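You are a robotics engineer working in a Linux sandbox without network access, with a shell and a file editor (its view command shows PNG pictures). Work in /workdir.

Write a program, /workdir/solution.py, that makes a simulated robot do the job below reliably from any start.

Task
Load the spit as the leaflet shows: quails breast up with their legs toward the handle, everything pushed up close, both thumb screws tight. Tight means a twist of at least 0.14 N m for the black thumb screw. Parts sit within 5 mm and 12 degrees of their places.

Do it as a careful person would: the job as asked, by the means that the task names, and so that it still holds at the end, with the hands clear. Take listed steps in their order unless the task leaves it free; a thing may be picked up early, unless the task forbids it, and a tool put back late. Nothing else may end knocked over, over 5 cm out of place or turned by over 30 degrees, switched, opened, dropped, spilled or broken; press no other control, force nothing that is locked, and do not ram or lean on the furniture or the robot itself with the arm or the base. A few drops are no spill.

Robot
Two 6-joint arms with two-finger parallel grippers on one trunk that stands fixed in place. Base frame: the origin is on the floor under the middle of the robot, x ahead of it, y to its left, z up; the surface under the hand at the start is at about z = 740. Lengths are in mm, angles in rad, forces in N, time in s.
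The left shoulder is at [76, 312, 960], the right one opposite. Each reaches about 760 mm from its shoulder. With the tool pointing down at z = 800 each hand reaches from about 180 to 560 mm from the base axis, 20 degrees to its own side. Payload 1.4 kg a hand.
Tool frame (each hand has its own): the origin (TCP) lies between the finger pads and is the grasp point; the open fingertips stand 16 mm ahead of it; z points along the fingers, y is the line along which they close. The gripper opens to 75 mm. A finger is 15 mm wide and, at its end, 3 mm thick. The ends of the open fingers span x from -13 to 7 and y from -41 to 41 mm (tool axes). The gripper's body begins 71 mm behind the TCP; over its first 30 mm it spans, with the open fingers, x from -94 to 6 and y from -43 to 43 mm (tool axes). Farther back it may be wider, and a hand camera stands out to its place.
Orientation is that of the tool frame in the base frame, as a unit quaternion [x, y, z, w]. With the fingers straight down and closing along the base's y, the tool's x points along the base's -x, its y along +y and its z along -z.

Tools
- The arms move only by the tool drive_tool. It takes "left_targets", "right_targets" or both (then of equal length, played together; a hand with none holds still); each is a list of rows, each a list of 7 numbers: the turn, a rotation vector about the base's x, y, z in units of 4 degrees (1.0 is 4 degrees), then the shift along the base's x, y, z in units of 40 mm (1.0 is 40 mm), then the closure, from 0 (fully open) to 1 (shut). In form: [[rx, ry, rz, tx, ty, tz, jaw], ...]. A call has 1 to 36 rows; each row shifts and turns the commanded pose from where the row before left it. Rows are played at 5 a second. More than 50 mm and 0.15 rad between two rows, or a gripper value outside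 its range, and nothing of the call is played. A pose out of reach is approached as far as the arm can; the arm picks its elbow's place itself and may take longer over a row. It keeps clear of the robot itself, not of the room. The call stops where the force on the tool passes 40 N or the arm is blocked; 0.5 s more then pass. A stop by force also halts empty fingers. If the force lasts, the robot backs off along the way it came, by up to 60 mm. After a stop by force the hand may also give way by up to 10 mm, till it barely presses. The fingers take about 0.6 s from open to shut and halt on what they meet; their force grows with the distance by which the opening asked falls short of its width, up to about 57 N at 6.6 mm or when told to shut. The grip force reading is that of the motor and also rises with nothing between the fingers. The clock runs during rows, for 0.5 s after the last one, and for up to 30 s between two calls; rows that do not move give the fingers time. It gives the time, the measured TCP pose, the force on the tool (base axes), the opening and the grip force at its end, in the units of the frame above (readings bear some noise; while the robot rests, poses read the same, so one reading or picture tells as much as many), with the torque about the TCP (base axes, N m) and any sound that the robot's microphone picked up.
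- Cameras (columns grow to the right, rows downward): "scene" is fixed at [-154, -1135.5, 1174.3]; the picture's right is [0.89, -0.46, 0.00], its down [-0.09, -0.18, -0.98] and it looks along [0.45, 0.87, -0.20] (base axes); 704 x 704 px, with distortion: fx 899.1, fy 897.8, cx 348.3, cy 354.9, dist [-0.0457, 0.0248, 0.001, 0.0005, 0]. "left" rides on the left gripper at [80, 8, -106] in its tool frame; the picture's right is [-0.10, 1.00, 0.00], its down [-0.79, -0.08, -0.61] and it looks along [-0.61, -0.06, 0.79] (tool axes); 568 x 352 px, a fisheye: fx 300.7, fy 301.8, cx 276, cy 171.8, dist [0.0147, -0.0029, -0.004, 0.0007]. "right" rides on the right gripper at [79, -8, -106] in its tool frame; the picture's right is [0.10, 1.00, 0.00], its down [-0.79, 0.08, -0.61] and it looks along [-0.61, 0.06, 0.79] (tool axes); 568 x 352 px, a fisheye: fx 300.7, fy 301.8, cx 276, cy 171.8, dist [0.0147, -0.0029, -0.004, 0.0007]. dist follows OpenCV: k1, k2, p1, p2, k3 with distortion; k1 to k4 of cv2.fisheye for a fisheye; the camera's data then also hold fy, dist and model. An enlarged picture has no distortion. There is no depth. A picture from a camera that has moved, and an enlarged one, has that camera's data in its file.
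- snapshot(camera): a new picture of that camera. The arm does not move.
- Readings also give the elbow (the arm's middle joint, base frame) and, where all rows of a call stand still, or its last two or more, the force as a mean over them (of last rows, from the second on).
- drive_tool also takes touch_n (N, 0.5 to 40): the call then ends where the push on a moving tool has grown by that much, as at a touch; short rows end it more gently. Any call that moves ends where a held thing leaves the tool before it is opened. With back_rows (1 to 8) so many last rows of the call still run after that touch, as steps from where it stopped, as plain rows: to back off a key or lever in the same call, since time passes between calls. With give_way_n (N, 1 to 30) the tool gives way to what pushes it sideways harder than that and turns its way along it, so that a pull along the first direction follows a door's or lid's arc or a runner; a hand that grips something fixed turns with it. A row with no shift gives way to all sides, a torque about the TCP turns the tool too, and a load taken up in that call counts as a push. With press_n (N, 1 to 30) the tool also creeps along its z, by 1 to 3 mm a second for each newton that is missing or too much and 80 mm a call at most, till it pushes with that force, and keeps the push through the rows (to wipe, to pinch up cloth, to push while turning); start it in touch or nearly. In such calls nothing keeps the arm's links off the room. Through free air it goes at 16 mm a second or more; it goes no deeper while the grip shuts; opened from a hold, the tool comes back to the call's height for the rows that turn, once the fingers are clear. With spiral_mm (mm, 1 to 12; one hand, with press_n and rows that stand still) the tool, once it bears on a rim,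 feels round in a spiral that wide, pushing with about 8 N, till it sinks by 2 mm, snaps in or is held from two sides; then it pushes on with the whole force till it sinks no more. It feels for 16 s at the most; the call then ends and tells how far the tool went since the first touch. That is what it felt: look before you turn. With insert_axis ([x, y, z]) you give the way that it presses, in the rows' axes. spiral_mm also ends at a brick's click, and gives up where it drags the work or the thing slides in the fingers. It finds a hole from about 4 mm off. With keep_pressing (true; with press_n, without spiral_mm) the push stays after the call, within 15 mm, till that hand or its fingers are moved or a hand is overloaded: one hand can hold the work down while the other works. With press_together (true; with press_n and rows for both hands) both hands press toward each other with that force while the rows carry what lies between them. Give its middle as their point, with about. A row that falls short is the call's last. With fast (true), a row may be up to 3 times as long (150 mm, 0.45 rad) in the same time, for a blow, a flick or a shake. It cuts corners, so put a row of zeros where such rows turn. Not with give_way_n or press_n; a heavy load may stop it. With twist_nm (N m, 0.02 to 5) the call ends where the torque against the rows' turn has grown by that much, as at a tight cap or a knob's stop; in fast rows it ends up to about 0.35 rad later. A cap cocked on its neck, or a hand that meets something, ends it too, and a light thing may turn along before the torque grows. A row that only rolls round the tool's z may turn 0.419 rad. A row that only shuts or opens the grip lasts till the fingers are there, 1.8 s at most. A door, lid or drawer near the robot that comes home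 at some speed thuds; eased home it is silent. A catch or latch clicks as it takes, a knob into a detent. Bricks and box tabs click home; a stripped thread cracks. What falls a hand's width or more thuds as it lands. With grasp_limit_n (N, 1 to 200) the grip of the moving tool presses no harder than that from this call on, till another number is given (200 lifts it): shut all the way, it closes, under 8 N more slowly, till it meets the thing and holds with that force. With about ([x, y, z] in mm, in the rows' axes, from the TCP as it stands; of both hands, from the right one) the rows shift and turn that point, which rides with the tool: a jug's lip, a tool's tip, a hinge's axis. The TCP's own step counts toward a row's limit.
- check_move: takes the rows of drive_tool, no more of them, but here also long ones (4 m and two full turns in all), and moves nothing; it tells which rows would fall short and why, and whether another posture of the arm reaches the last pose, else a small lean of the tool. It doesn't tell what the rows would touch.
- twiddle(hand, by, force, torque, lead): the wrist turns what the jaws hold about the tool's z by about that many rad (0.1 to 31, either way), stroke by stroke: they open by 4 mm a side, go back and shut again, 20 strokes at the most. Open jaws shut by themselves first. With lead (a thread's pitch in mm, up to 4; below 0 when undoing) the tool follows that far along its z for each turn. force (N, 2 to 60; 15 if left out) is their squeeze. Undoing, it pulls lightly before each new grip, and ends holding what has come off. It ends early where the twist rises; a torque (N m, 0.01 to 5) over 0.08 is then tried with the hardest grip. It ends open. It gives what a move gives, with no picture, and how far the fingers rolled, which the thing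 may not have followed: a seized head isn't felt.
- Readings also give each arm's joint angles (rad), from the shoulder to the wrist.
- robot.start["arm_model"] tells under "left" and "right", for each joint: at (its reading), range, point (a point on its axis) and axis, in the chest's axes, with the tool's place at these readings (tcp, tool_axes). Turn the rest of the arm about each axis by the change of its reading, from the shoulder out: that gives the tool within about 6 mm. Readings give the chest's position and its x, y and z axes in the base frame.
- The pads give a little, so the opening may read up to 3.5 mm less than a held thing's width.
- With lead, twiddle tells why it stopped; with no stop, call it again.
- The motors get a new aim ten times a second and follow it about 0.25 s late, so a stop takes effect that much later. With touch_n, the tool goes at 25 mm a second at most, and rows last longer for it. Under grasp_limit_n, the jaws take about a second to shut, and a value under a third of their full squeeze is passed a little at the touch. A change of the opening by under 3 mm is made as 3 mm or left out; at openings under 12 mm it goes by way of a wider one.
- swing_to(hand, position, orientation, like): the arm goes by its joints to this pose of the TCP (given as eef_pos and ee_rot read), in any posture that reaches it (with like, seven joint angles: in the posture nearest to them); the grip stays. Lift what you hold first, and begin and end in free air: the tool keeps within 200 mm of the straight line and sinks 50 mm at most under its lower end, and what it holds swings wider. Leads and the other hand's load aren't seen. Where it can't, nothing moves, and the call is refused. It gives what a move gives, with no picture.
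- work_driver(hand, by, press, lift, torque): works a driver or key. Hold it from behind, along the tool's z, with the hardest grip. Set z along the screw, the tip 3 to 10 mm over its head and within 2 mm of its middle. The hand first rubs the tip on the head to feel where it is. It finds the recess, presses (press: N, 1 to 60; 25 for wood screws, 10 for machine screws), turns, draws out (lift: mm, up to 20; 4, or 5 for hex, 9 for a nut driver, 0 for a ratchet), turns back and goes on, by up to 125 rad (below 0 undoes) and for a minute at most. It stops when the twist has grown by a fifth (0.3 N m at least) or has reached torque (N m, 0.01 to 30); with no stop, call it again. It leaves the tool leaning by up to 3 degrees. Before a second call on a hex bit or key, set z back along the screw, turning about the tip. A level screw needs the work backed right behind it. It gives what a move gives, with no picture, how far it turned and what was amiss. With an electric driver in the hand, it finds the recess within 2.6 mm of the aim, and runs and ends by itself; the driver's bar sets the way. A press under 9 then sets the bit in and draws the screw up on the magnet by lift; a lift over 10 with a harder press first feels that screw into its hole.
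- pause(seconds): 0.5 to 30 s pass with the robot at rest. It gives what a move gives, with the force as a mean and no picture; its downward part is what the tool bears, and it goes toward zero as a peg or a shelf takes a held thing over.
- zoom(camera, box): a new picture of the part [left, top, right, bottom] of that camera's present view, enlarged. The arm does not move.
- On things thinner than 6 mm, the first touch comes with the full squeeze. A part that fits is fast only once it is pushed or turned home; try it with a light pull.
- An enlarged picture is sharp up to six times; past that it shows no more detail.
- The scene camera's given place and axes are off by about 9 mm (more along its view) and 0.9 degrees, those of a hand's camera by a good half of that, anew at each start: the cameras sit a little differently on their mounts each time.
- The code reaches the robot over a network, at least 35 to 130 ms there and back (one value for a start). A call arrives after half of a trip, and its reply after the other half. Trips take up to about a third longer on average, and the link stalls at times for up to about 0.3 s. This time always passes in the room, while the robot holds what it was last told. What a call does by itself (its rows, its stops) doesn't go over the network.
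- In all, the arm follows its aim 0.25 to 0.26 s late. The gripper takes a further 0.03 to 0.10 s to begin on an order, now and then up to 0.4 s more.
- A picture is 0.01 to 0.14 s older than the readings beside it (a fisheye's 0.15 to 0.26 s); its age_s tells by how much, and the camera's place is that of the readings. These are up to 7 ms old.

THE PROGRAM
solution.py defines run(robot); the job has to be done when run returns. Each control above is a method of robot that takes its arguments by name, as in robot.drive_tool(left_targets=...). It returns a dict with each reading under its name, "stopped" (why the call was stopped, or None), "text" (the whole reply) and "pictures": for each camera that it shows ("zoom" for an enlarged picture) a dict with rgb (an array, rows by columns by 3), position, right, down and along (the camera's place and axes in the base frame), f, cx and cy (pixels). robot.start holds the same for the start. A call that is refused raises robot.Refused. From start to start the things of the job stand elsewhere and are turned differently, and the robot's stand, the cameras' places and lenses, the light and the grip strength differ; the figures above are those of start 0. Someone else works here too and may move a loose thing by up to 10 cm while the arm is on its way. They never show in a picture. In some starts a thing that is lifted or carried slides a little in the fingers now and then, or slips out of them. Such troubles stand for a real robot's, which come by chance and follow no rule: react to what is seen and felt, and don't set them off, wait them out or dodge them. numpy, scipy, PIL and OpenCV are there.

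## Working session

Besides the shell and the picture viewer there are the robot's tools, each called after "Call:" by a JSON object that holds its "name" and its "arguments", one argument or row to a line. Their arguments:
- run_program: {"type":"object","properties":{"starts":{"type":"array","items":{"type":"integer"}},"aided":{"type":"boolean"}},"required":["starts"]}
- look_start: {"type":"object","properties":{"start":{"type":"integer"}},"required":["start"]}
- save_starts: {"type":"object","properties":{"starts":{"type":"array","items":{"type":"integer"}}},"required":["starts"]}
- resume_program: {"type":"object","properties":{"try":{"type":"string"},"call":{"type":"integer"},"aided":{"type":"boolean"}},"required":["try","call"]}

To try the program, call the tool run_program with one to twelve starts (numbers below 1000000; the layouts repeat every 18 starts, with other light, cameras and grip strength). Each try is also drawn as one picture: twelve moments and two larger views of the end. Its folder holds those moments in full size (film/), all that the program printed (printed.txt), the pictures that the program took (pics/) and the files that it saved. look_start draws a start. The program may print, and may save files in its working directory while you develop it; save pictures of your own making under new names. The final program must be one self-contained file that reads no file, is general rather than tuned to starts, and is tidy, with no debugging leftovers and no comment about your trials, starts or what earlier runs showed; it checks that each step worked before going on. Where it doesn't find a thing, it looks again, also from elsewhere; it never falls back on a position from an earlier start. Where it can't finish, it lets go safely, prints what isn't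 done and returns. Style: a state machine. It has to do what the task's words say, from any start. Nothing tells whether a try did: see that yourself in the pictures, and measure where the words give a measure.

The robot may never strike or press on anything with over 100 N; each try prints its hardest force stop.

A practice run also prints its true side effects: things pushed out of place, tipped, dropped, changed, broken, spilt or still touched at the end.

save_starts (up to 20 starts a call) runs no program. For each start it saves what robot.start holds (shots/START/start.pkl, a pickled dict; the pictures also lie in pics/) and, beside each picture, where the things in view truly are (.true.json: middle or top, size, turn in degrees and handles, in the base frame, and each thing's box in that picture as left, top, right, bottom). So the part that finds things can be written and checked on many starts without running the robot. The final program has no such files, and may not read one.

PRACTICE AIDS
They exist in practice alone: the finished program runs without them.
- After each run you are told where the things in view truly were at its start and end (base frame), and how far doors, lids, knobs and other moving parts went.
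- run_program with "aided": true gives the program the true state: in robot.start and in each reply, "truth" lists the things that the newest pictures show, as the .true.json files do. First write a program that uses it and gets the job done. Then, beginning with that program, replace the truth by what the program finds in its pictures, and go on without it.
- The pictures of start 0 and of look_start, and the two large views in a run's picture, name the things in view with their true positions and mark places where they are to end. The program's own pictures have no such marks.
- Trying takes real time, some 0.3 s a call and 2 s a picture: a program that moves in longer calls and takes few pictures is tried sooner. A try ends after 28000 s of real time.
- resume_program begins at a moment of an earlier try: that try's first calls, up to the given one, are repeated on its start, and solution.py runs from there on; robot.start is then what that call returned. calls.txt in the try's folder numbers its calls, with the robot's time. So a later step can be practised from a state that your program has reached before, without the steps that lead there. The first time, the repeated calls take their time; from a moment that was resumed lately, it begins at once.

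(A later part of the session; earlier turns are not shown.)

```bash
cd /workdir && cat src/g_parts.py src/h_plans.py src/i_hands.py
```

```text
# ---------------------------------------------------------------------------
# The parts and the ways to hold them
# ---------------------------------------------------------------------------
Grip = collections.namedtuple("Grip", "T width cost spare", defaults=(18.0,))
Grip.__doc__ = """T: the tool's pose in the part's frame; spare: how much wider than the part the fingers open."""
Hold = collections.namedtuple("Hold", "middle axis round width cost")
Hold.__doc__ = """A place to grip: the fingers close along the axis, or across it where the place is round."""
Kind = collections.namedtuple("Kind", "shape rests half squeeze sure alike holds mounts")
Kind.__doc__ = """rests: its poses on a table, the usual one first; half: half its length on the rod; sure: the share
of its edges that tells it is there; alike: turns that leave it the same; mounts: grips for putting it on the spit."""
UNTURNED, HALF_TURN = np.eye(4), pose(turn(np.pi * EZ))
QUARTER_ROLLS = [pose(turn(k * np.pi / 2 * EX)) for k in range(4)]
SCREW_REACH, BOSS_TOP, APPROACH = 34.0, 21.0, 30.0


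def grip(closing, approach, depth, width, cost=0.0, through=(0, 0, 0)):
    """The fingertips end depth mm past the point through."""
    R = axes_from(closing, approach)
    return Grip(pose(R, through + (depth - 16) * R[:, 2]), width, cost)


def corner_grips(width):
    """The fingers close along the rod, above it and on the robot's side of it, clear of the rod and the tines."""
    found = []
    for tilt in (0.3, 0.42, 0.54, 0.66, 0.76, 0.9, 1.05):
        approach = np.array([0, np.sin(tilt), -np.cos(tilt)])
        depth = max(5.2 * (np.sin(tilt) + np.cos(tilt)) + 0.5, 10.5 * np.sin(tilt) + 2.3)
        found.append(grip(-EX, approach, -depth, width, abs(tilt - 0.5), 2 * np.cross(-EX, approach)))
    return found


def side_grips(width, depth, rolls, through, spare=18.0):
    """The fingers close across the rod; way -1 has the camera on the stand's side."""
    return [grip(turn(roll * EX) @ EY * -way, turn(roll * EX) @ turn(lean * EY) @ -EZ, depth, width,
                 min(roll, 0.8) + abs(lean) + 0.1 * way, through)._replace(spare=spare)
            for way in (1, -1) for roll in rolls for lean in (0.0, 0.3, -0.3, 0.6)]


def fingertips(name):
    """Shut fingers that push on the back of a part with their tips."""
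    options = []
    for option in corner_grips(0):
        T = backed(shifted(option.T, (kind_of(name).half + 3.2) * EX), -9 if name == "handle" else 0)
        options.append(option._replace(T=turned(T, -0.22 * T[:3, 0], apply(T, (0, 0, 16))), spare=0))
    return options


def knob_grip(tilt):
    """In the screw's frame: the fingers hold the knob and lean by tilt from the screw's axis."""
    return grip(-EY, np.cos(tilt) * EX - np.sin(tilt) * EZ, 5, 24.5, 0.5 * tilt)


def standing(knob, azimuth):
    """Pose of an upright screw whose knob grips point toward the azimuth."""
    back = -np.array([np.cos(azimuth), np.sin(azimuth), 0.0])
    return pose(np.c_[-EZ, np.cross(back, -EZ), back], knob)


def tine_holds(*places):
    return [Hold((x, y, 0), EX, True, 3, 2.0) for x in places for y in (-10.5, 10.5)]


def resting(height, vector=(0, 0, 0)):
    return pose(turn(vector), height * EZ)


@functools.cache
def kind_of(name):
    middle, flips, square_turn = (0, 0, 0), (UNTURNED, HALF_TURN), np.pi / 2
    if name == "bearing":
        return Kind(BEARING, [resting(15), resting(12, square_turn * EY)], 12, 30, 0.45,
                    [a @ b for a in QUARTER_ROLLS for b in flips],
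                    [Hold(middle, EX, False, 24, 0), Hold(middle, EX, True, 30, 0.3)], corner_grips(24))
    if name == "end fork":
        return Kind(END_FORK, [resting(11), resting(14, square_turn * EX), resting(14, -square_turn * EX),
                               resting(11, -square_turn * EY), pose(turn(0.42 * EY) @ turn(np.pi * EX), 22 * EZ)],
                    11, 40, 0.45, [UNTURNED],
                    [Hold(middle, EY, False, 28, 0), Hold(middle, EX, False, 22, 0.2), Hold((0, 0, 17), EZ, True, 14, 0.8),
                     Hold((21, 0, 0), EY, False, 24, 1.2)] + tine_holds(26, 36), corner_grips(22))
    if name == "double fork":
        return Kind(DOUBLE_FORK, [resting(11), resting(14, square_turn * EX)], 7, 40, 0.45,
                    [a @ b for a in QUARTER_ROLLS[::2] for b in flips],
                    [Hold(middle, EY, False, 28, 0), Hold(middle, EX, False, 14, 0.2)] +
                    [Hold((x, 0, 0), EY, False, 24, 1.2) for x in (-19, 19)] + tine_holds(-32, -22, 22, 32),
                    corner_grips(14))
    if name == "handle":
        return Kind(HANDLE, [resting(13.3), resting(13.3, np.pi / 4 * EX)], 50, 50, 0.35, QUARTER_ROLLS,
                    [Hold((x, 0, 0), EX, True, 27, abs(x) / 35) for x in (0, -20, 20, -38, 38)],
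                    side_grips(27, 7, (0.0, np.pi / 4, square_turn), (8, 0, 0)))
    if name == "quail":
        return Kind(QUAIL, [resting(21.5), resting(27, square_turn * EX), resting(27, -square_turn * EX),
                            resting(31, np.pi * EX)], 47, 16, 0.38, [UNTURNED],
                    [Hold((-6, 0, 1), EY, False, 54, 0), Hold((-6, 0, 5), EX, True, 54, 1.0)],
                    side_grips(56, 13, (0.0, 0.2, 0.35), (-4, 0, 4)) + side_grips(56, 7, (0.42,), (-4, 0, 5), 14) +
                    side_grips(56, 13, (0.55, 0.7, 0.85), (4, 0, 4)))
    return Kind(SCREW, [resting(12.3), resting(13.8, 0.35 * EY), resting(34, square_turn * EY),
                        resting(7, -square_turn * EY)], 0, 40, 0.45, [pose(turn(k * np.pi / 6 * EX)) for k in range(12)],
                [Hold(middle, EX, True, 24.5, 0), Hold(middle, EX, False, 14, 0.8), Hold((18, 0, 0), EX, True, 11, 0.8)],
                [knob_grip(tilt) for tilt in (0.3, 0.55, 0.8, 0.95, 1.1)])


def usual_rests(name):
    return kind_of(name).rests[:2 if name == "handle" else 1]


def view_size(thing):
    return 45 + (thing.shape.high - thing.shape.low).max()


def lying(name):
    """How far a part on the table may stray from a guess of its pose."""
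    roll = {"screw": 0.01, "bearing": 0.2, "handle": 0.2}.get(name, 0.03)
    return roll, 0.1 if name == "screw" else 0.03, 0.1, 5, 5, 5


def locate(name, guesses, shifts, views, spread):
    """The pose of a part near one of the guesses, and the share of its edges that were found."""
    spans = (5, 4, 3, 2.5, 2, 1.5, 1.2) if name == "quail" else (3, 2.5, 1.8, 1.2, 0.8)
    return search(kind_of(name).shape, guesses, shifts, views, spread, spans=spans,
                  view_slack=0.9 if len(views) > 1 else 0.05)


def fit_at_spot(name, spot, views, toppled):
    """Share of edges found and pose of the best fit of a part near a spot; if toppled, it may lie any way up."""
    kind, fits = kind_of(name), []
    for rests in (kind.rests[:1], kind.rests[1:] if toppled else []):
        if rests and not any(found > kind.sure + 0.2 for _, found in fits):
            guesses = [pose(turn(yaw * EZ), spot) @ rest for rest in rests for yaw in np.arange(24) * np.pi / 12]
            fits.append(locate(name, guesses, grid([18 if name in ("screw", "bearing") else 30] * 2 + [10]), views, lying(name)))
            fits.append(locate(name, swung(fits[-1][0], EZ, np.arange(-3, 4) * 0.05), grid([8, 8, 4]), views, lying(name)))
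    return max(fits, key=lambda result: result[1])[::-1]


def settled(name, T):
    """The pose in which a part comes to rest on the table when it is let go at T."""
    kind = kind_of(name)
    rest = max((rest @ alike for rest in kind.rests for alike in kind.alike), key=lambda rest: rest[2, :3] @ T[2, :3])
    R = T[:3, :3] @ rest[:3, :3].T
    return pose(turn(np.arctan2(R[1, 0] - R[0, 1], R[0, 0] + R[1, 1]) * EZ), np.r_[T[:2, 3], TABLE]) @ rest


def swung(T, axis, angles, about=None):
    return [turned(T, angle * axis, T[:3, 3] if about is None else about) for angle in angles]


def backed(T, distance):
    return shifted(T, -distance * T[:3, 2])


# ---------------------------------------------------------------------------
# Choosing grips
# ---------------------------------------------------------------------------
Mount = collections.namedtuple("Mount", "arm grip flip")
Mount.__doc__ = """A grip in the part's frame with which an arm can put it on the spit, turned by flip."""
Take = collections.namedtuple("Take", "cost arm grip")
Take.__doc__ = """A grip for moving a part on the table."""


def grip_cost(world, arm, T, option, skip):
    """How awkward a grip on a thing at T is; infinite if it cannot be done."""
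    tool = T @ option.T
    q = arm.reach(tool, 0.08)
    if q is None or tool[2, 2] > -0.33 or arm.reach(backed(tool, APPROACH), 0.08) is None:
        return np.inf
    opening = min(option.width + option.spare, FULL_OPENING)
    pieces = hand_at(tool, opening)
    low = min(piece.low[2] for piece in pieces) - TABLE
    gap = world.gap(pieces + hand_at(tool, option.width)[:2] + hand_at(tool, 0)[:1], skip, 10.0) if low > 1.8 else low
    for distance in (APPROACH, APPROACH / 2):
        gap = world.gap(hand_at(backed(tool, distance), opening), skip, gap) if gap > 2.0 else gap
    if gap <= 2.0:
        return np.inf
    return (option.cost + 0.15 * norm(q - READY) + 0.2 * (10 - gap) + 0.1 * max(6 - low, 0)
            + 1.5 * max(0.9 - q[2] + ELBOW_BEND, 0))


def best_mount(world, thing, T, mounts):
    """The cheapest of the mounts by which the thing can be taken at T, after its cost."""
    options = [(grip_cost(world, mount.arm, T, mount.grip, (thing,)), mount) for mount in mounts]
    return min(options, key=lambda option: option[0], default=(np.inf, None))


def fitted_grip(thing, hold, R, cost, spare=11.0):
    """The deepest grip with the tool's axes R whose pads both bear on the hold, or None."""
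    middle = apply(thing.T, hold.middle)
    x, y, z = ((apply(thing.T, thing.shape.points) - middle) @ R).T
    own = np.abs(y) < hold.width / 2 + 8
    for depth in (9, 6.5, 4, 2, 0, -2, -4, -6)[2 * (thing.name == "handle"):]:
        back, thick = (np.interp(depth - z, (0, 27, 49, 60), values) for values in ((-7, -34, -67, -96), (3, 8, 15, 21)))
        swept = (z < depth + 1.5) & (x < 6.5) & (x > back - 2)
        borne = y[own & (z < depth - 2.5) & (x < 3.5) & (x > back + 1)]
        if not len(borne) or min(borne.max(), -borne.min()) < (0.46 * hold.width - 0.4 if hold.round else 0.4 * hold.width):
            return None
        width, centre = np.ptp(y[swept & own]), (y[swept & own].max() + y[swept & own].min()) / 2
        tool = pose(R, middle + R @ (-2, centre, depth - 16))
        if width + spare < FULL_OPENING and (np.abs(y - centre) - thick > (width + spare) / 2 + 2)[swept & ~own].all() \
                and min(piece.low[2] for piece in hand_at(tool, width + spare)) > TABLE + 2.5:
            return Grip(inverse(thing.T) @ tool, width, cost + 0.06 * max(4 - depth, 0), spare)
    return None


def downward_directions():
    for tilt in np.arange(8) * 0.17:
        count = max(1, int(np.sin(tilt) * 30))
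        for azimuth in np.arange(count) * 2 * np.pi / count:
            yield np.array([np.sin(tilt) * np.cos(azimuth), np.sin(tilt) * np.sin(azimuth), -np.cos(tilt)])


def ways_to_take(world, arms, thing):
    """Yields grips for moving a part, good ones first, with which it can be laid down in its usual way."""
    kind, options, spins = kind_of(thing.name), [], np.arange(24)[:, None] * np.pi / 12
    ups = np.array([thing.T[:3, :3] @ (rest @ alike)[2, :3] for rest in usual_rests(thing.name) for alike in kind.alike])
    for hold, z in itertools.product(kind.holds, downward_directions()):
        axis = thing.T[:3, :3] @ hold.axis
        tilt = np.arccos(min(-z[2], (-ups @ z).max(), 1))
        across = unit(np.cross(z, axis + 1e-3 * EY))
        closings = across * np.cos(spins) + np.cross(z, across) * np.sin(spins)
        askew = (np.arcsin if hold.round else np.arccos)(np.minimum(np.abs(closings @ axis), 1))
        costs = hold.cost + 2.5 * askew + 0.5 * np.abs(closings[:, 2]) + 0.3 * tilt + 0.5 * tilt ** 2
        usable = (askew < (0.45 if hold.round or thing.name == "quail" else 0.8)) & (tilt < 1.22)
        options += [(cost, hold, y, z) for cost, y in zip(costs[usable], closings[usable])]
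    for cost, hold, y, z in sorted(options, key=lambda option: option[0]):
        R = axes_from(y, z)
        able = [arm for arm in arms if arm.reach(pose(R, apply(thing.T, hold.middle) - 16 * z), 0.06) is not None]
        option = fitted_grip(thing, hold, R, cost) if able else None
        for arm in able if option else ():
            total = grip_cost(world, arm, thing.T, option, (thing,))
            if np.isfinite(total):
                yield Take(total, arm, option)


def ways_to_drag(world, arms, thing, outward):
    """Yields cost, arm, tool pose and shift for dragging a part outward along the table, under the shut fingertips."""
    points, options = apply(thing.T, thing.shape.points), []
    tips = np.array([(x, y, 16) for x in (-5, 6.5) for y in (-3, 3)])
    for middle in {tuple(hold.middle) for hold in kind_of(thing.name).holds}:
        spot = apply(thing.T, middle)
        spot[2] = points[norm((points - spot)[:, :2]) < 12 - 6 * bool(middle[1]), 2].max(initial=spot[2])
        for z, spin in itertools.product(downward_directions(), np.arange(18) * np.pi / 9):
            R = turn(spin * z) @ axes_from(EY, z)
            ends = tips @ R.T
            edge = np.r_[ends.mean(0)[:2] - 5 * z[:2], ends[:, 2].min()]
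            options.append((0.03 * norm(spot - thing.place) - z @ outward * -0.5, pose(R, spot - edge)))
    for cost, tool in sorted(options, key=lambda option: option[0]):
        able = [arm for arm in arms if arm.reach(tool, 0.12) is not None]
        if not able or min(piece.low[2] for piece in hand_at(tool, 0)) < TABLE + 8:
            continue
        gap = world.gap(hand_at(shifted(tool, 7 * EZ), 0) + hand_at(shifted(tool, -5 * EZ), 0), (thing,), 8.0)
        for angle, length in itertools.product((0, 0.4, -0.4, 0.8, -0.8, 1.2, -1.2, 1.5, -1.5), (90, 60, 35)) if gap > 3 else ():
            shift = length * turn(angle * EZ) @ outward
            able_too = [arm for arm in able if arm.reach(shifted(tool, shift), 0.1) is not None]
            if able_too and all(world.gap(hand_at(shifted(tool, share * shift), 0) +
                                          [Thing("", thing.shape, shifted(thing.T, share * shift))], (thing,), 4.0) > 3
                                for share in np.linspace(1, 0, length // 12, endpoint=False)):
                yield cost + 0.3 * (8 - gap) - 0.04 * shift @ outward, able_too[0], tool, shift
                break


def free_places(world, thing, near):
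    """Yields poses in which a part lies free on the table, the nearest to a point first."""
    kind = kind_of(thing.name)
    for x, y in sorted(itertools.product(range(260, 631, 35), range(-515, 516, 35)), key=lambda spot: norm(spot - near[:2])):
        for yaw in np.arange(12) * np.pi / 6 if cv2.pointPolygonTest(world.border, (x, y), True) > 55 else ():
            places = [pose(turn(yaw * EZ), (x, y, TABLE)) @ rest for rest in usual_rests(thing.name)]
            if world.gap([Thing("", kind.shape, places[0])], (thing,), 20.0) >= 20:
                yield from places


def ways_to_lay(name, T):
    """Poses at which to let go of a part, so that it comes to lie at T. The handle may tip over an edge on to it."""
    lays = [T @ alike for alike in kind_of(name).alike]
    return lays + [shifted(lay @ pose(turn(roll * EX)), 4.5 * EZ) for lay in lays for roll in (-0.2, 0.2) if name == "handle"]


def plan_transfer(world, later, takes, thing, mounts):
    """One of the takes and a free place on the table at which the thing can be had by one of the mounts.

    later is the world as it will be by then."""
    best = (np.inf, None, None)
    handy = np.array([400, 150 * np.mean([mount.arm.side for mount in mounts])])
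    for count, T in enumerate(free_places(later, thing, handy)):
        if best[0] < min(take.cost + take.grip.cost for take in takes) + 2 + 0.004 * count:
            break
        cost = min(best_mount(later, thing, T, mounts)[0], 8.0)
        for take, lay in itertools.product(takes, ways_to_lay(thing.name, T)):
            if cost + take.cost + take.grip.cost < best[0]:
                total = cost + take.cost + grip_cost(world, take.arm, lay, take.grip, (thing,)) + 0.3 * (lay - T)[2, 3]
                best = min(best, (total, take, lay), key=lambda entry: entry[0])
    if best[1] is None:
        raise Trouble("there is no place to lay the %s" % thing.name)
    return best[1:]


# ---------------------------------------------------------------------------
# Handling parts
# ---------------------------------------------------------------------------
class Hands:
    """Taking, checking and putting down parts. upset: the kinds of part that may lie any way up."""

    def __init__(self, robot):
        self.arms = [Arm(robot, "left", 1), Arm(robot, "right", -1)]
        self.world = World()
        self.upset = {"screw"}

    def use(self, arm, opening=None):
        """Gets the other arm out of the way and sets the fingers."""
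        for other in self.arms:
            if other is not arm and norm(other.q - PARKED) > 0.2:
                self.world.travel(other, PARKED)
        if opening is not None and abs(opening - arm.opening) > 1:
            arm.set_fingers(opening, grasp_limit_n=20)

    def nearest_arm(self, point):
        return self.arms[0 if point[1] > 0 else 1]

    def go(self, arm, tool):
        q = arm.reach(tool, 0.04)
        if q is None:
            raise Trouble("the %s arm does not reach where it has to go" % arm.name)
        self.world.travel(arm, q)

    def close_views(self, point, size, count, target=(), arm=None, wishes=None):
        """Enlarged views of a point from several sides."""
        arm, views = arm or self.nearest_arm(point), []
        self.use(arm, FULL_OPENING)
        for wish in wishes or [None] * count:
            lines = [unit(point - view.eye) for view in views]
            self.world.travel(arm, self.world.viewpoint(arm, point, target, lines, wish=wish))
            views.append(arm.zoom(point, size))
        return views

    def views_of(self, thing, count):
        views = self.close_views(thing.place, view_size(thing), count, [thing])
        return self.world.screen(views, thing.place, view_size(thing) / 2, [thing])

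    def observe(self, thing, count=2):
        """Measures a part that lies on the table."""
        views = self.views_of(thing, count)
        T, found = locate(thing.name, swung(thing.T, EZ, (0, -0.12, 0.12, -0.25, 0.25)), grid([12, 12, 6]), views,
                          lying(thing.name))
        if found < kind_of(thing.name).sure + 0.1:
            found, T = max((found, T), fit_at_spot(thing.name, np.r_[thing.place[:2], TABLE], views, True),
                           key=lambda result: result[0])
        if found < kind_of(thing.name).sure:
            raise Missing("the %s is not where it was" % thing.name)
        thing.put(T)

    def take(self, arm, thing, option, look=True):
        """Shuts the fingers on a part, after a last look at it from close by."""
        kind, T = kind_of(thing.name), thing.T
        self.use(arm, min(option.width + option.spare, FULL_OPENING))
        self.go(arm, backed(T @ option.T, APPROACH))
        if look:
            views = self.world.screen([arm.zoom(thing.place, view_size(thing))], thing.place, 50, [thing])
            T, found = locate(thing.name, swung(T, EZ, (0, -0.08, 0.08)), grid([6, 6, 0], 1.0), views,
                              (0.02, 0.01, 0.05, 1.5, 1.5, 1))
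            if found < 0.85 * kind.sure:
                raise Missing("the %s is not where it was" % thing.name)
        goal = T @ option.T
        arm.glide(backed(goal, 12))
        arm.settle(backed(goal, 12), 1.8, 2, [goal[:3, 2]])
        arm.glide(goal, 5)
        arm.settle(goal, 1.2, 3)
        grasp = inverse(T) @ arm.tool
        arm.set_fingers(0, grasp_limit_n=kind.squeeze)
        if abs(arm.width + 1 - option.width) > 2 + 0.14 * option.width:
            raise Missing("the fingers did not get hold of the %s" % thing.name)
        arm.held, arm.grasp, arm.held_width, arm.unladen_lag = thing, grasp, arm.width, arm.lag.copy()

    def lift(self, arm, thing, option):
        """Takes a part and raises it, or draws it out where there is no room above."""
        self.take(arm, thing, option)
        back = -APPROACH * arm.tool[:3, 2]
        arm.withdraw(max((24 * EZ, 14 * EZ + back / 2, back), key=lambda shift: min(
            self.world.gap(hand_at(shifted(arm.tool, share * shift), arm.width), (thing,), 4.0) for share in (0.5, 1))))

    def check_hold(self, arm, may_pivot=True):
        """Measures how the held part sits in the fingers; returns the view."""
        thing, kind = arm.held, kind_of(arm.held.name)
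        place = arm.held_pose[:3, 3]
        views = self.world.screen([arm.zoom(place, view_size(thing) + 25)], place, 50, [thing, *self.world.named("rod")])
        tool, soft = arm.tool, thing.name == "quail"
        tips = apply(tool, (0, 0, 8))
        guesses = swung(arm.held_pose, tool[:3, 2], (0, -0.1, 0.1, -0.2, 0.2) if soft else (0,), tips)
        spread = (0.03, 0.04, 0.06, 2, 2, 1.5) if soft else (0.05, 0.05, 0.05, 1.5, 1.5, 1.5)
        T, found = locate(thing.name, guesses, grid([4, 6, 0] if soft else [2, 0, 2], 1.0) @ tool[:3, :3].T, views, spread)
        if found < kind.sure + 0.1:
            axis, angles = (tool[:3, 1], np.arange(-4, 5) * 0.1) if may_pivot else (T[:3, 0], np.arange(-2, 3) * 0.15)
            guesses = [T for guess in guesses for T in swung(guess, axis, angles, tips)]
            wider = locate(thing.name, guesses, grid([9, 3, 6], 1.5) @ tool[:3, :3].T, views, spread)
            T, found = wider if wider[1] > found + 0.06 else (T, found)
        if found < 0.6 * kind.sure:
            raise Trouble("the %s does not sit in the fingers as it should" % thing.name)
        arm.grasp = inverse(T) @ tool
        return views[0]

    def let_go(self, arm, spare):
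        """Opens the fingers, at first only so far that the part settles between them, and draws the hand back."""
        thing, width = arm.held, arm.width
        arm.relax()
        thing.put(arm.held_pose)
        arm.held, arm.lag = None, arm.unladen_lag
        if spare > 10:
            arm.set_fingers(width + 4.5)
        arm.set_fingers(min(width + spare, FULL_OPENING))
        arm.withdraw(-35 * arm.tool[:3, 2])

    def put_down(self, arm, T):
        self.go(arm, shifted(T @ arm.grasp, 22 * EZ))
        start = shifted(T @ arm.grasp, 7 * EZ)
        arm.glide(start)
        arm.settle(start, 2.0, 1)
        arm.slide(start, -EZ, 9, 1.0, 5)
        thing = arm.held
        self.let_go(arm, 10)
        thing.put(settled(thing.name, thing.T))
```

```bash
cd /workdir && cat src/j_scan.py
```

```text
# ---------------------------------------------------------------------------
# Finding things: a map of the table made from many wide views
# ---------------------------------------------------------------------------
class Map:
    """The table from above. tint: brightness, red against green and green against blue, all against the table's."""
    STEP, CORNER, SIZE = 2.0, np.array([180.0, -720.0]), (350, 720)

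    def __init__(self, views, border=None):
        self.views = views
        self.places = self.CORNER + self.STEP * np.stack(np.indices(self.SIZE), -1)
        points = np.dstack([self.places, np.full(self.SIZE, TABLE + 8)])
        layers = np.full((*self.SIZE, 4, len(views)), 255, np.uint8)
        for k, view in enumerate(views):
            near = norm(points - view.eye) < 600
            pixels = np.full((*self.SIZE, 2), -1.0)
            pixels[near] = view.project(points[near])
            edges = norm(view.slopes(1.0))
            edges = cv2.GaussianBlur(np.clip(edges - 2.5 * np.median(edges), 0, 0.08), (0, 0), 2.5)
            shown = view.shows(pixels)
            layers[shown, :, k] = sample(np.dstack([view.rgb, 2500 * edges]), pixels)[shown].round()
        layers.sort(kind="stable")
        count = (layers[..., 3:, :] < 255).sum(-1, keepdims=True)
        known = count[..., 0, 0] >= 2
        middle = np.take_along_axis(layers, np.maximum(count - 1, 0) // 2, -1)[..., 0].astype(np.float32)
        colour = np.log(middle[..., :3] + 25)
        central = known & (np.abs(self.places - (480, 0)) < (120, 500)).all(-1)
        colour -= np.median(colour[central if border is None else known], axis=0)
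        self.tint = colour @ np.array([[1 / 3, 1, 0], [1 / 3, -1, 1], [1 / 3, 0, -1]]) * known[..., None]
        self.edges = np.minimum(middle[..., 3] / 100, 1) * known
        self.border = self.table_border(known) if border is None else border
        self.open = self.footprint([self.border[:, 0]], 12)
        self.edges *= cv2.erode(self.open, np.ones((25, 25), np.uint8), borderValue=0)

    def table_border(self, known):
        plain = known & (self.edges < 0.2) & (self.tint[..., 1:].sum(-1) < 0.27) & (self.tint[..., 0] > -0.55)
        labels = cv2.connectedComponents(cv2.erode(plain.astype(np.uint8), np.ones((7, 7), np.uint8)))[1]
        return cv2.convexHull(self.places[labels == np.bincount(labels[labels > 0]).argmax()].astype(np.float32))

    def footprint(self, outlines, grow=0.0, corner=CORNER, size=SIZE, filled=True):
        mask = np.zeros(size, np.uint8)
        for outline in outlines:
            hull = cv2.convexHull(np.rint((outline[:, 1::-1] - corner[::-1]) / self.STEP).astype(np.int32))
            cv2.fillConvexPoly(mask, hull, int(filled))
            cv2.polylines(mask, [hull], True, 1, 1 + int(2 * grow / self.STEP))
        return mask.astype(np.float32)

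    def likeness(self, tint, spread):
        """Where the map has about a tint, near edges."""
        return np.exp(-0.5 * norm((self.tint - tint) / spread) ** 2) * np.minimum(8 * cv2.blur(self.edges, (21, 21)), 1)

    def strike_out(self, thing):
        """Takes a thing out of the search; of one that parts may lie on, only its edge."""
        if thing.name == "leaflet":
            self.open *= 1 - self.footprint([apply(thing.T, [(-210, 0, 0), (210, 0, 0), (290, 400, 0), (-290, 400, 0)])], 10)
        elif thing.name in ("stand", "holder", "tray"):
            self.edges *= 1 - self.footprint([apply(thing.T, thing.shape.pieces[0])], 9, filled=False)
        elif thing.low[2] < TABLE + 25:
            self.open *= 1 - self.footprint([apply(thing.T, piece) for piece in thing.shape.pieces], 8)

    def spots(self, score, pieces, yaws, contrast=1.0, least=0.1, apart=30):
        """Yields level poses at which the pieces cover much of a score and their surroundings little, best first."""
        half = int((max(norm(piece[:, :2]).max() for piece in pieces) + 14) / self.STEP)
        window = np.full(2, -half * self.STEP), (2 * half + 1,) * 2
        best, which = np.zeros(self.SIZE, np.float32), np.zeros(self.SIZE)
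        for yaw in yaws:
            inner, outer = (self.footprint([piece @ turn(yaw * EZ).T for piece in pieces], grow, *window) for grow in (0, 12))
            kernel = inner / inner.sum() - contrast * (outer - inner) / (outer - inner).sum()
            response = cv2.filter2D(score.astype(np.float32), -1, kernel, borderType=cv2.BORDER_CONSTANT)
            best, which = np.maximum(best, response), np.where(response > best, yaw, which)
        while (best * self.open).max() > least:
            peak = np.unravel_index((best * self.open).argmax(), self.SIZE)
            best[norm(self.places - self.places[peak]) < apart] = 0
            yield pose(turn(which[peak] * EZ), np.r_[self.places[peak], TABLE])

    def spots_of(self, name):
        """Yields the likely places of a part that has a colour of its own; without a name, of anything with edges."""
        if name in ("quail", "handle"):
            return self.spots(self.likeness(*TINTS[name]), kind_of(name).shape.pieces, HALF_CIRCLE[::5], 0.7, 0.12, 40)
        score, contrast = (self.likeness(*TINTS[name]), 0.7) if name else (self.edges * self.open, 0.4)
        return self.spots(score, upright(lathe([(0, 12)])), [0.0], contrast, 0.12, 22)

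    def views_at(self, point, count):
        """The nearest views that show a point."""
        return sorted((view for view in self.views if view.shows(view.project(point[None]), 12)[0]),
                      key=lambda view: norm(view.eye - point))[:count]


TINTS = {"stand": ((-0.69, -0.21, 0.02), (0.25, 0.08, 0.08)), "holder": ((0, -0.43, -0.25), (0.3, 0.15, 0.12)),
         "bearing": ((-0.3, 0.16, 0.56), (0.35, 0.12, 0.2)), "handle": ((-0.34, 0.26, 0.21), (0.25, 0.09, 0.09)),
         "quail": ((0.1, 0.1, 0.035), (0.2, 0.035, 0.04)), "screw": ((-0.9, 0, 0), (0.35, 0.09, 0.09))}
HALF_CIRCLE = np.arange(60) * np.pi / 60
TO_THE_RIGHT = np.arange(-12, 13) * 0.04 - np.pi / 2


def find_stand(chart):
    for spot in chart.spots(chart.likeness(*TINTS["stand"]), STAND.pieces[:1], TO_THE_RIGHT[9:16]):
        T, found = search(STAND, swung(shifted(spot, ROD_HEIGHT * EZ), EZ, np.arange(-3, 4) * 0.04), grid([30, 14, 16]),
                          chart.views_at(spot[:3, 3], 10), (0.02, 0.02, 0.05, 8, 8, 8), spans=(5, 4, 3, 2))
        if found > 0.35:
            return T
    raise Missing("the stand is not seen")


def find_furniture(chart, rod):
    """The leaflet, the holder and the tray, as far as they are in view."""
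    brightness = cv2.blur(chart.tint[..., 0], (5, 15))
    brightening = np.clip((np.roll(brightness, -11, 0) - np.roll(brightness, 11, 0)) / 0.25, 0, 1) * chart.edges
    things = []
    for name, shape, height, score, pieces, yaws in (
            ("leaflet", LEAFLET, 0, brightening * (chart.places[..., 0] > rod.place[0] - 40),
             [block((-210, -1, 0), (210, 1, 0)).reshape(-1, 3)], TO_THE_RIGHT),
            ("holder", HOLDER, 9, chart.likeness(*TINTS["holder"]), HOLDER.pieces, HALF_CIRCLE),
            ("tray", TRAY, 7, chart.edges, TRAY.pieces[1:], HALF_CIRCLE)):
        for spot in itertools.islice(chart.spots(score * chart.open, pieces, yaws, 0.2, 0.5), 1):
            T, _ = search(shape, swung(shifted(spot, height * EZ), EZ, (0, -0.025, 0.025)), grid([12, 12, 0]),
                          chart.views_at(spot[:3, 3], 14), (0.005, 0.005, 0.04, 8, 8, 1.5), 1, spans=(5, 4, 3, 2))
            things.append(Thing(name, shape, T))
            chart.strike_out(things[-1])
    return things


def levelling(points):
    """The move of the frame that brings points, which lie on the table, to the table's height."""
    middle = np.mean(points, 0)
    rows, heights = np.c_[np.ones(len(points)), (points - middle)[:, :2]], points[:, 2] - TABLE
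    plane = np.array([np.median(heights), 0, 0])
    for scale in (6, 3, 2, 2):
        weighted = rows.T / (1 + ((heights - rows @ plane) / scale) ** 2) ** 2
        plane = np.linalg.solve(weighted @ rows + np.diag([0, 1, 1]) / 0.012 ** 2, weighted @ heights)
    return shifted(turned(np.eye(4), np.array([-plane[2], plane[1], 0]), middle), -plane[0] * EZ)


PARTS = collections.Counter({"quail": 3, "handle": 1, "bearing": 1, "screw": 2, "end fork": 2, "double fork": 2})


class Finder(Hands):
    """Finding the spit and its parts."""

    def __init__(self, robot):
        super().__init__(robot)
        self.rod, self.length = None, ROD_LENGTH

    def move_frame(self, move, views=()):
        for view in views:
            view.T = move @ view.T
        for thing in self.world.things[1:]:
            thing.put(move @ thing.T)
        for arm in self.arms:
            arm.base = move @ arm.base

    def look_round(self):
        """Calibrates the arms and finds the stand; returns the views."""
        self.world, self.rod = World(), None
        shots = survey(self.arms)
        calibrate(self.arms, shots)
        views = [shot[3] for shot in shots]
        T = find_stand(Map(views))
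        self.rod = Thing("rod", ROD, T)
        self.world.things += [Thing("stand", STAND, T), self.rod]
        self.move_frame(levelling(apply(T, [-ROD_HEIGHT * EZ])), views)
        return views

    def level(self):
        """Sets the frame level with the table that the parts lie on."""
        feet = [thing.place - (kind_of(thing.name).rests[0][2, 3] + 4 * (thing.name == "quail")) * EZ
                for thing in self.world.named(*PARTS)]
        self.move_frame(levelling(np.array(feet + [self.rod.place - ROD_HEIGHT * EZ])))

    def look_again(self):
        """Looks over the whole table for the parts that are not where they were thought to be."""
        for arm in self.arms:
            self.use(arm, FULL_OPENING)
        for arm in self.arms:
            self.world.travel(arm, SURVEY_JOINTS[0])
        self.take_stock(self.chart_table([shot[3] for shot in survey(self.arms)]))

    def look_near(self, place):
        """Looks round a place for the parts that are not where they were thought to be."""
        arm, point, views = self.nearest_arm(place), np.r_[place[:2], TABLE + 15], []
        self.use(arm, FULL_OPENING)
        for _ in range(5):
            self.world.travel(arm, self.world.viewpoint(arm, point, (), [unit(point - view.eye) for view in views], 240))
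            views.append(arm.snapshot())
        chart = self.chart(views, self.world.border)
        chart.open *= norm(chart.places - place[:2]) < 170
        self.take_stock(chart, trusting=True)

    def chart(self, views, border=None):
        tall = [thing for thing in self.world.things[1:] if thing.high[2] > TABLE + 75 and thing.name != "leaflet"]
        for view in views:
            view.cover(tall, TABLE + 25)
        return Map(views, border)

    def chart_table(self, views):
        """Maps the whole table and places the furniture on it."""
        chart, world = self.chart(views), self.world
        world.border = chart.border
        world.things = [thing for thing in world.things if thing.name not in ("leaflet", "holder", "tray")]
        world.things += find_furniture(chart, self.rod)
        return chart

    def take_stock(self, chart, trusting=False):
        """Forgets the parts that have gone from their places, and finds those that are lacking.

        If trusting, a clear fit to the map's views will do; else each find is checked from close by."""
        world, doubtful = self.world, []
        for thing in self.on_table():
            near = world.screen(chart.views_at(thing.place, 7), thing.place, 50, [thing])
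            if len(near) > 3 and locate(thing.name, [thing.T], grid([4, 4, 0]), near, lying(thing.name))[1] < 0.28:
                world.things.remove(thing)
        for thing in world.things[1:]:
            chart.strike_out(thing)
        for name in ("quail", "handle", "bearing", "screw", None):
            for spot in itertools.islice(chart.spots_of(name), PARTS[name] + 2 if name else 12):
                names = [lacking for lacking in self.lacking() if name in (lacking, None)]
                near = chart.views_at(spot[:3, 3], 7)
                if names and len(near) > 2:
                    found, lead, thing = self.identify(spot[:3, 3], names, near)
                    if found > 0.45:
                        chart.strike_out(thing)
                    if trusting and found > 0.48 + 0.06 * (thing.name == "screw") and lead > 0.08:
                        world.things.append(thing)
                    else:
                        doubtful.append((found + 0.1 * bool(name), thing.place if found > 0.4 else spot[:3, 3]))
        tried = []
        for _, place in sorted(doubtful, key=lambda entry: -entry[0]):
            place = np.r_[place[:2], TABLE]
            known = tried + [thing.place for thing in self.on_table()]
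            if self.lacking() and len(tried) < 3 + 2 * len(self.lacking()) + len(known) * trusting and \
                    all(norm((place - other)[:2]) > 24 for other in known):
                tried.append(place)
                found, _, thing = self.identify(place, self.lacking(), self.close_views(place + 16 * EZ, 150, 3))
                if found > kind_of(thing.name).sure:
                    world.things.append(thing)

    def on_table(self):
        return [thing for thing in self.world.named(*PARTS) if thing.low[2] < TABLE + 25]

    def lacking(self):
        return list(PARTS - collections.Counter(thing.name for thing in self.world.things))

    def identify(self, spot, names, views):
        """The named part that fits best near a spot, after the share of its edges found and its lead over the others."""
        fits = []
        for name in names:
            found, T = fit_at_spot(name, spot, self.world.screen(views, spot, 70), name in self.upset)
            thing = Thing(name, kind_of(name).shape, T)
            fits.append((found * (self.world.gap([thing], enough=1.0) > -8), thing))
        fits.sort(key=lambda entry: -entry[0])
        return fits[0][0], fits[0][0] - (fits[1][0] if fits[1:] else 0), fits[0][1]

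    def measure_rod(self):
        stand, = self.world.named("stand")
        ends = []
        for arm, shape, s, size, reach in ((self.arms[0], COLLAR, 0, 110, [8, 8, 6]),
                                           (self.arms[1], ROD_END, ROD_LENGTH, 130, [26, 14, 8])):
            guess = self.rod.T @ pose(None, s * EX)
            views = self.close_views(apply(guess, (-15 if s else 10, 0, 0)), size, 3, [self.rod], arm)
            T, found = search(shape, [guess], grid(reach), views, (0.02, 0.01, 0.03, 8, 8, 8))
            if found < 0.35:
                raise Trouble("the rod is not seen clearly")
            ends.append(T[:3, 3])
        along = unit(ends[1] - ends[0])
        self.length = norm(ends[1] - ends[0])
        self.rod.put(pose(axes_from(np.cross(EZ, along), np.cross(along, np.cross(EZ, along))), ends[0]))
        stand.put(self.rod.T)
```

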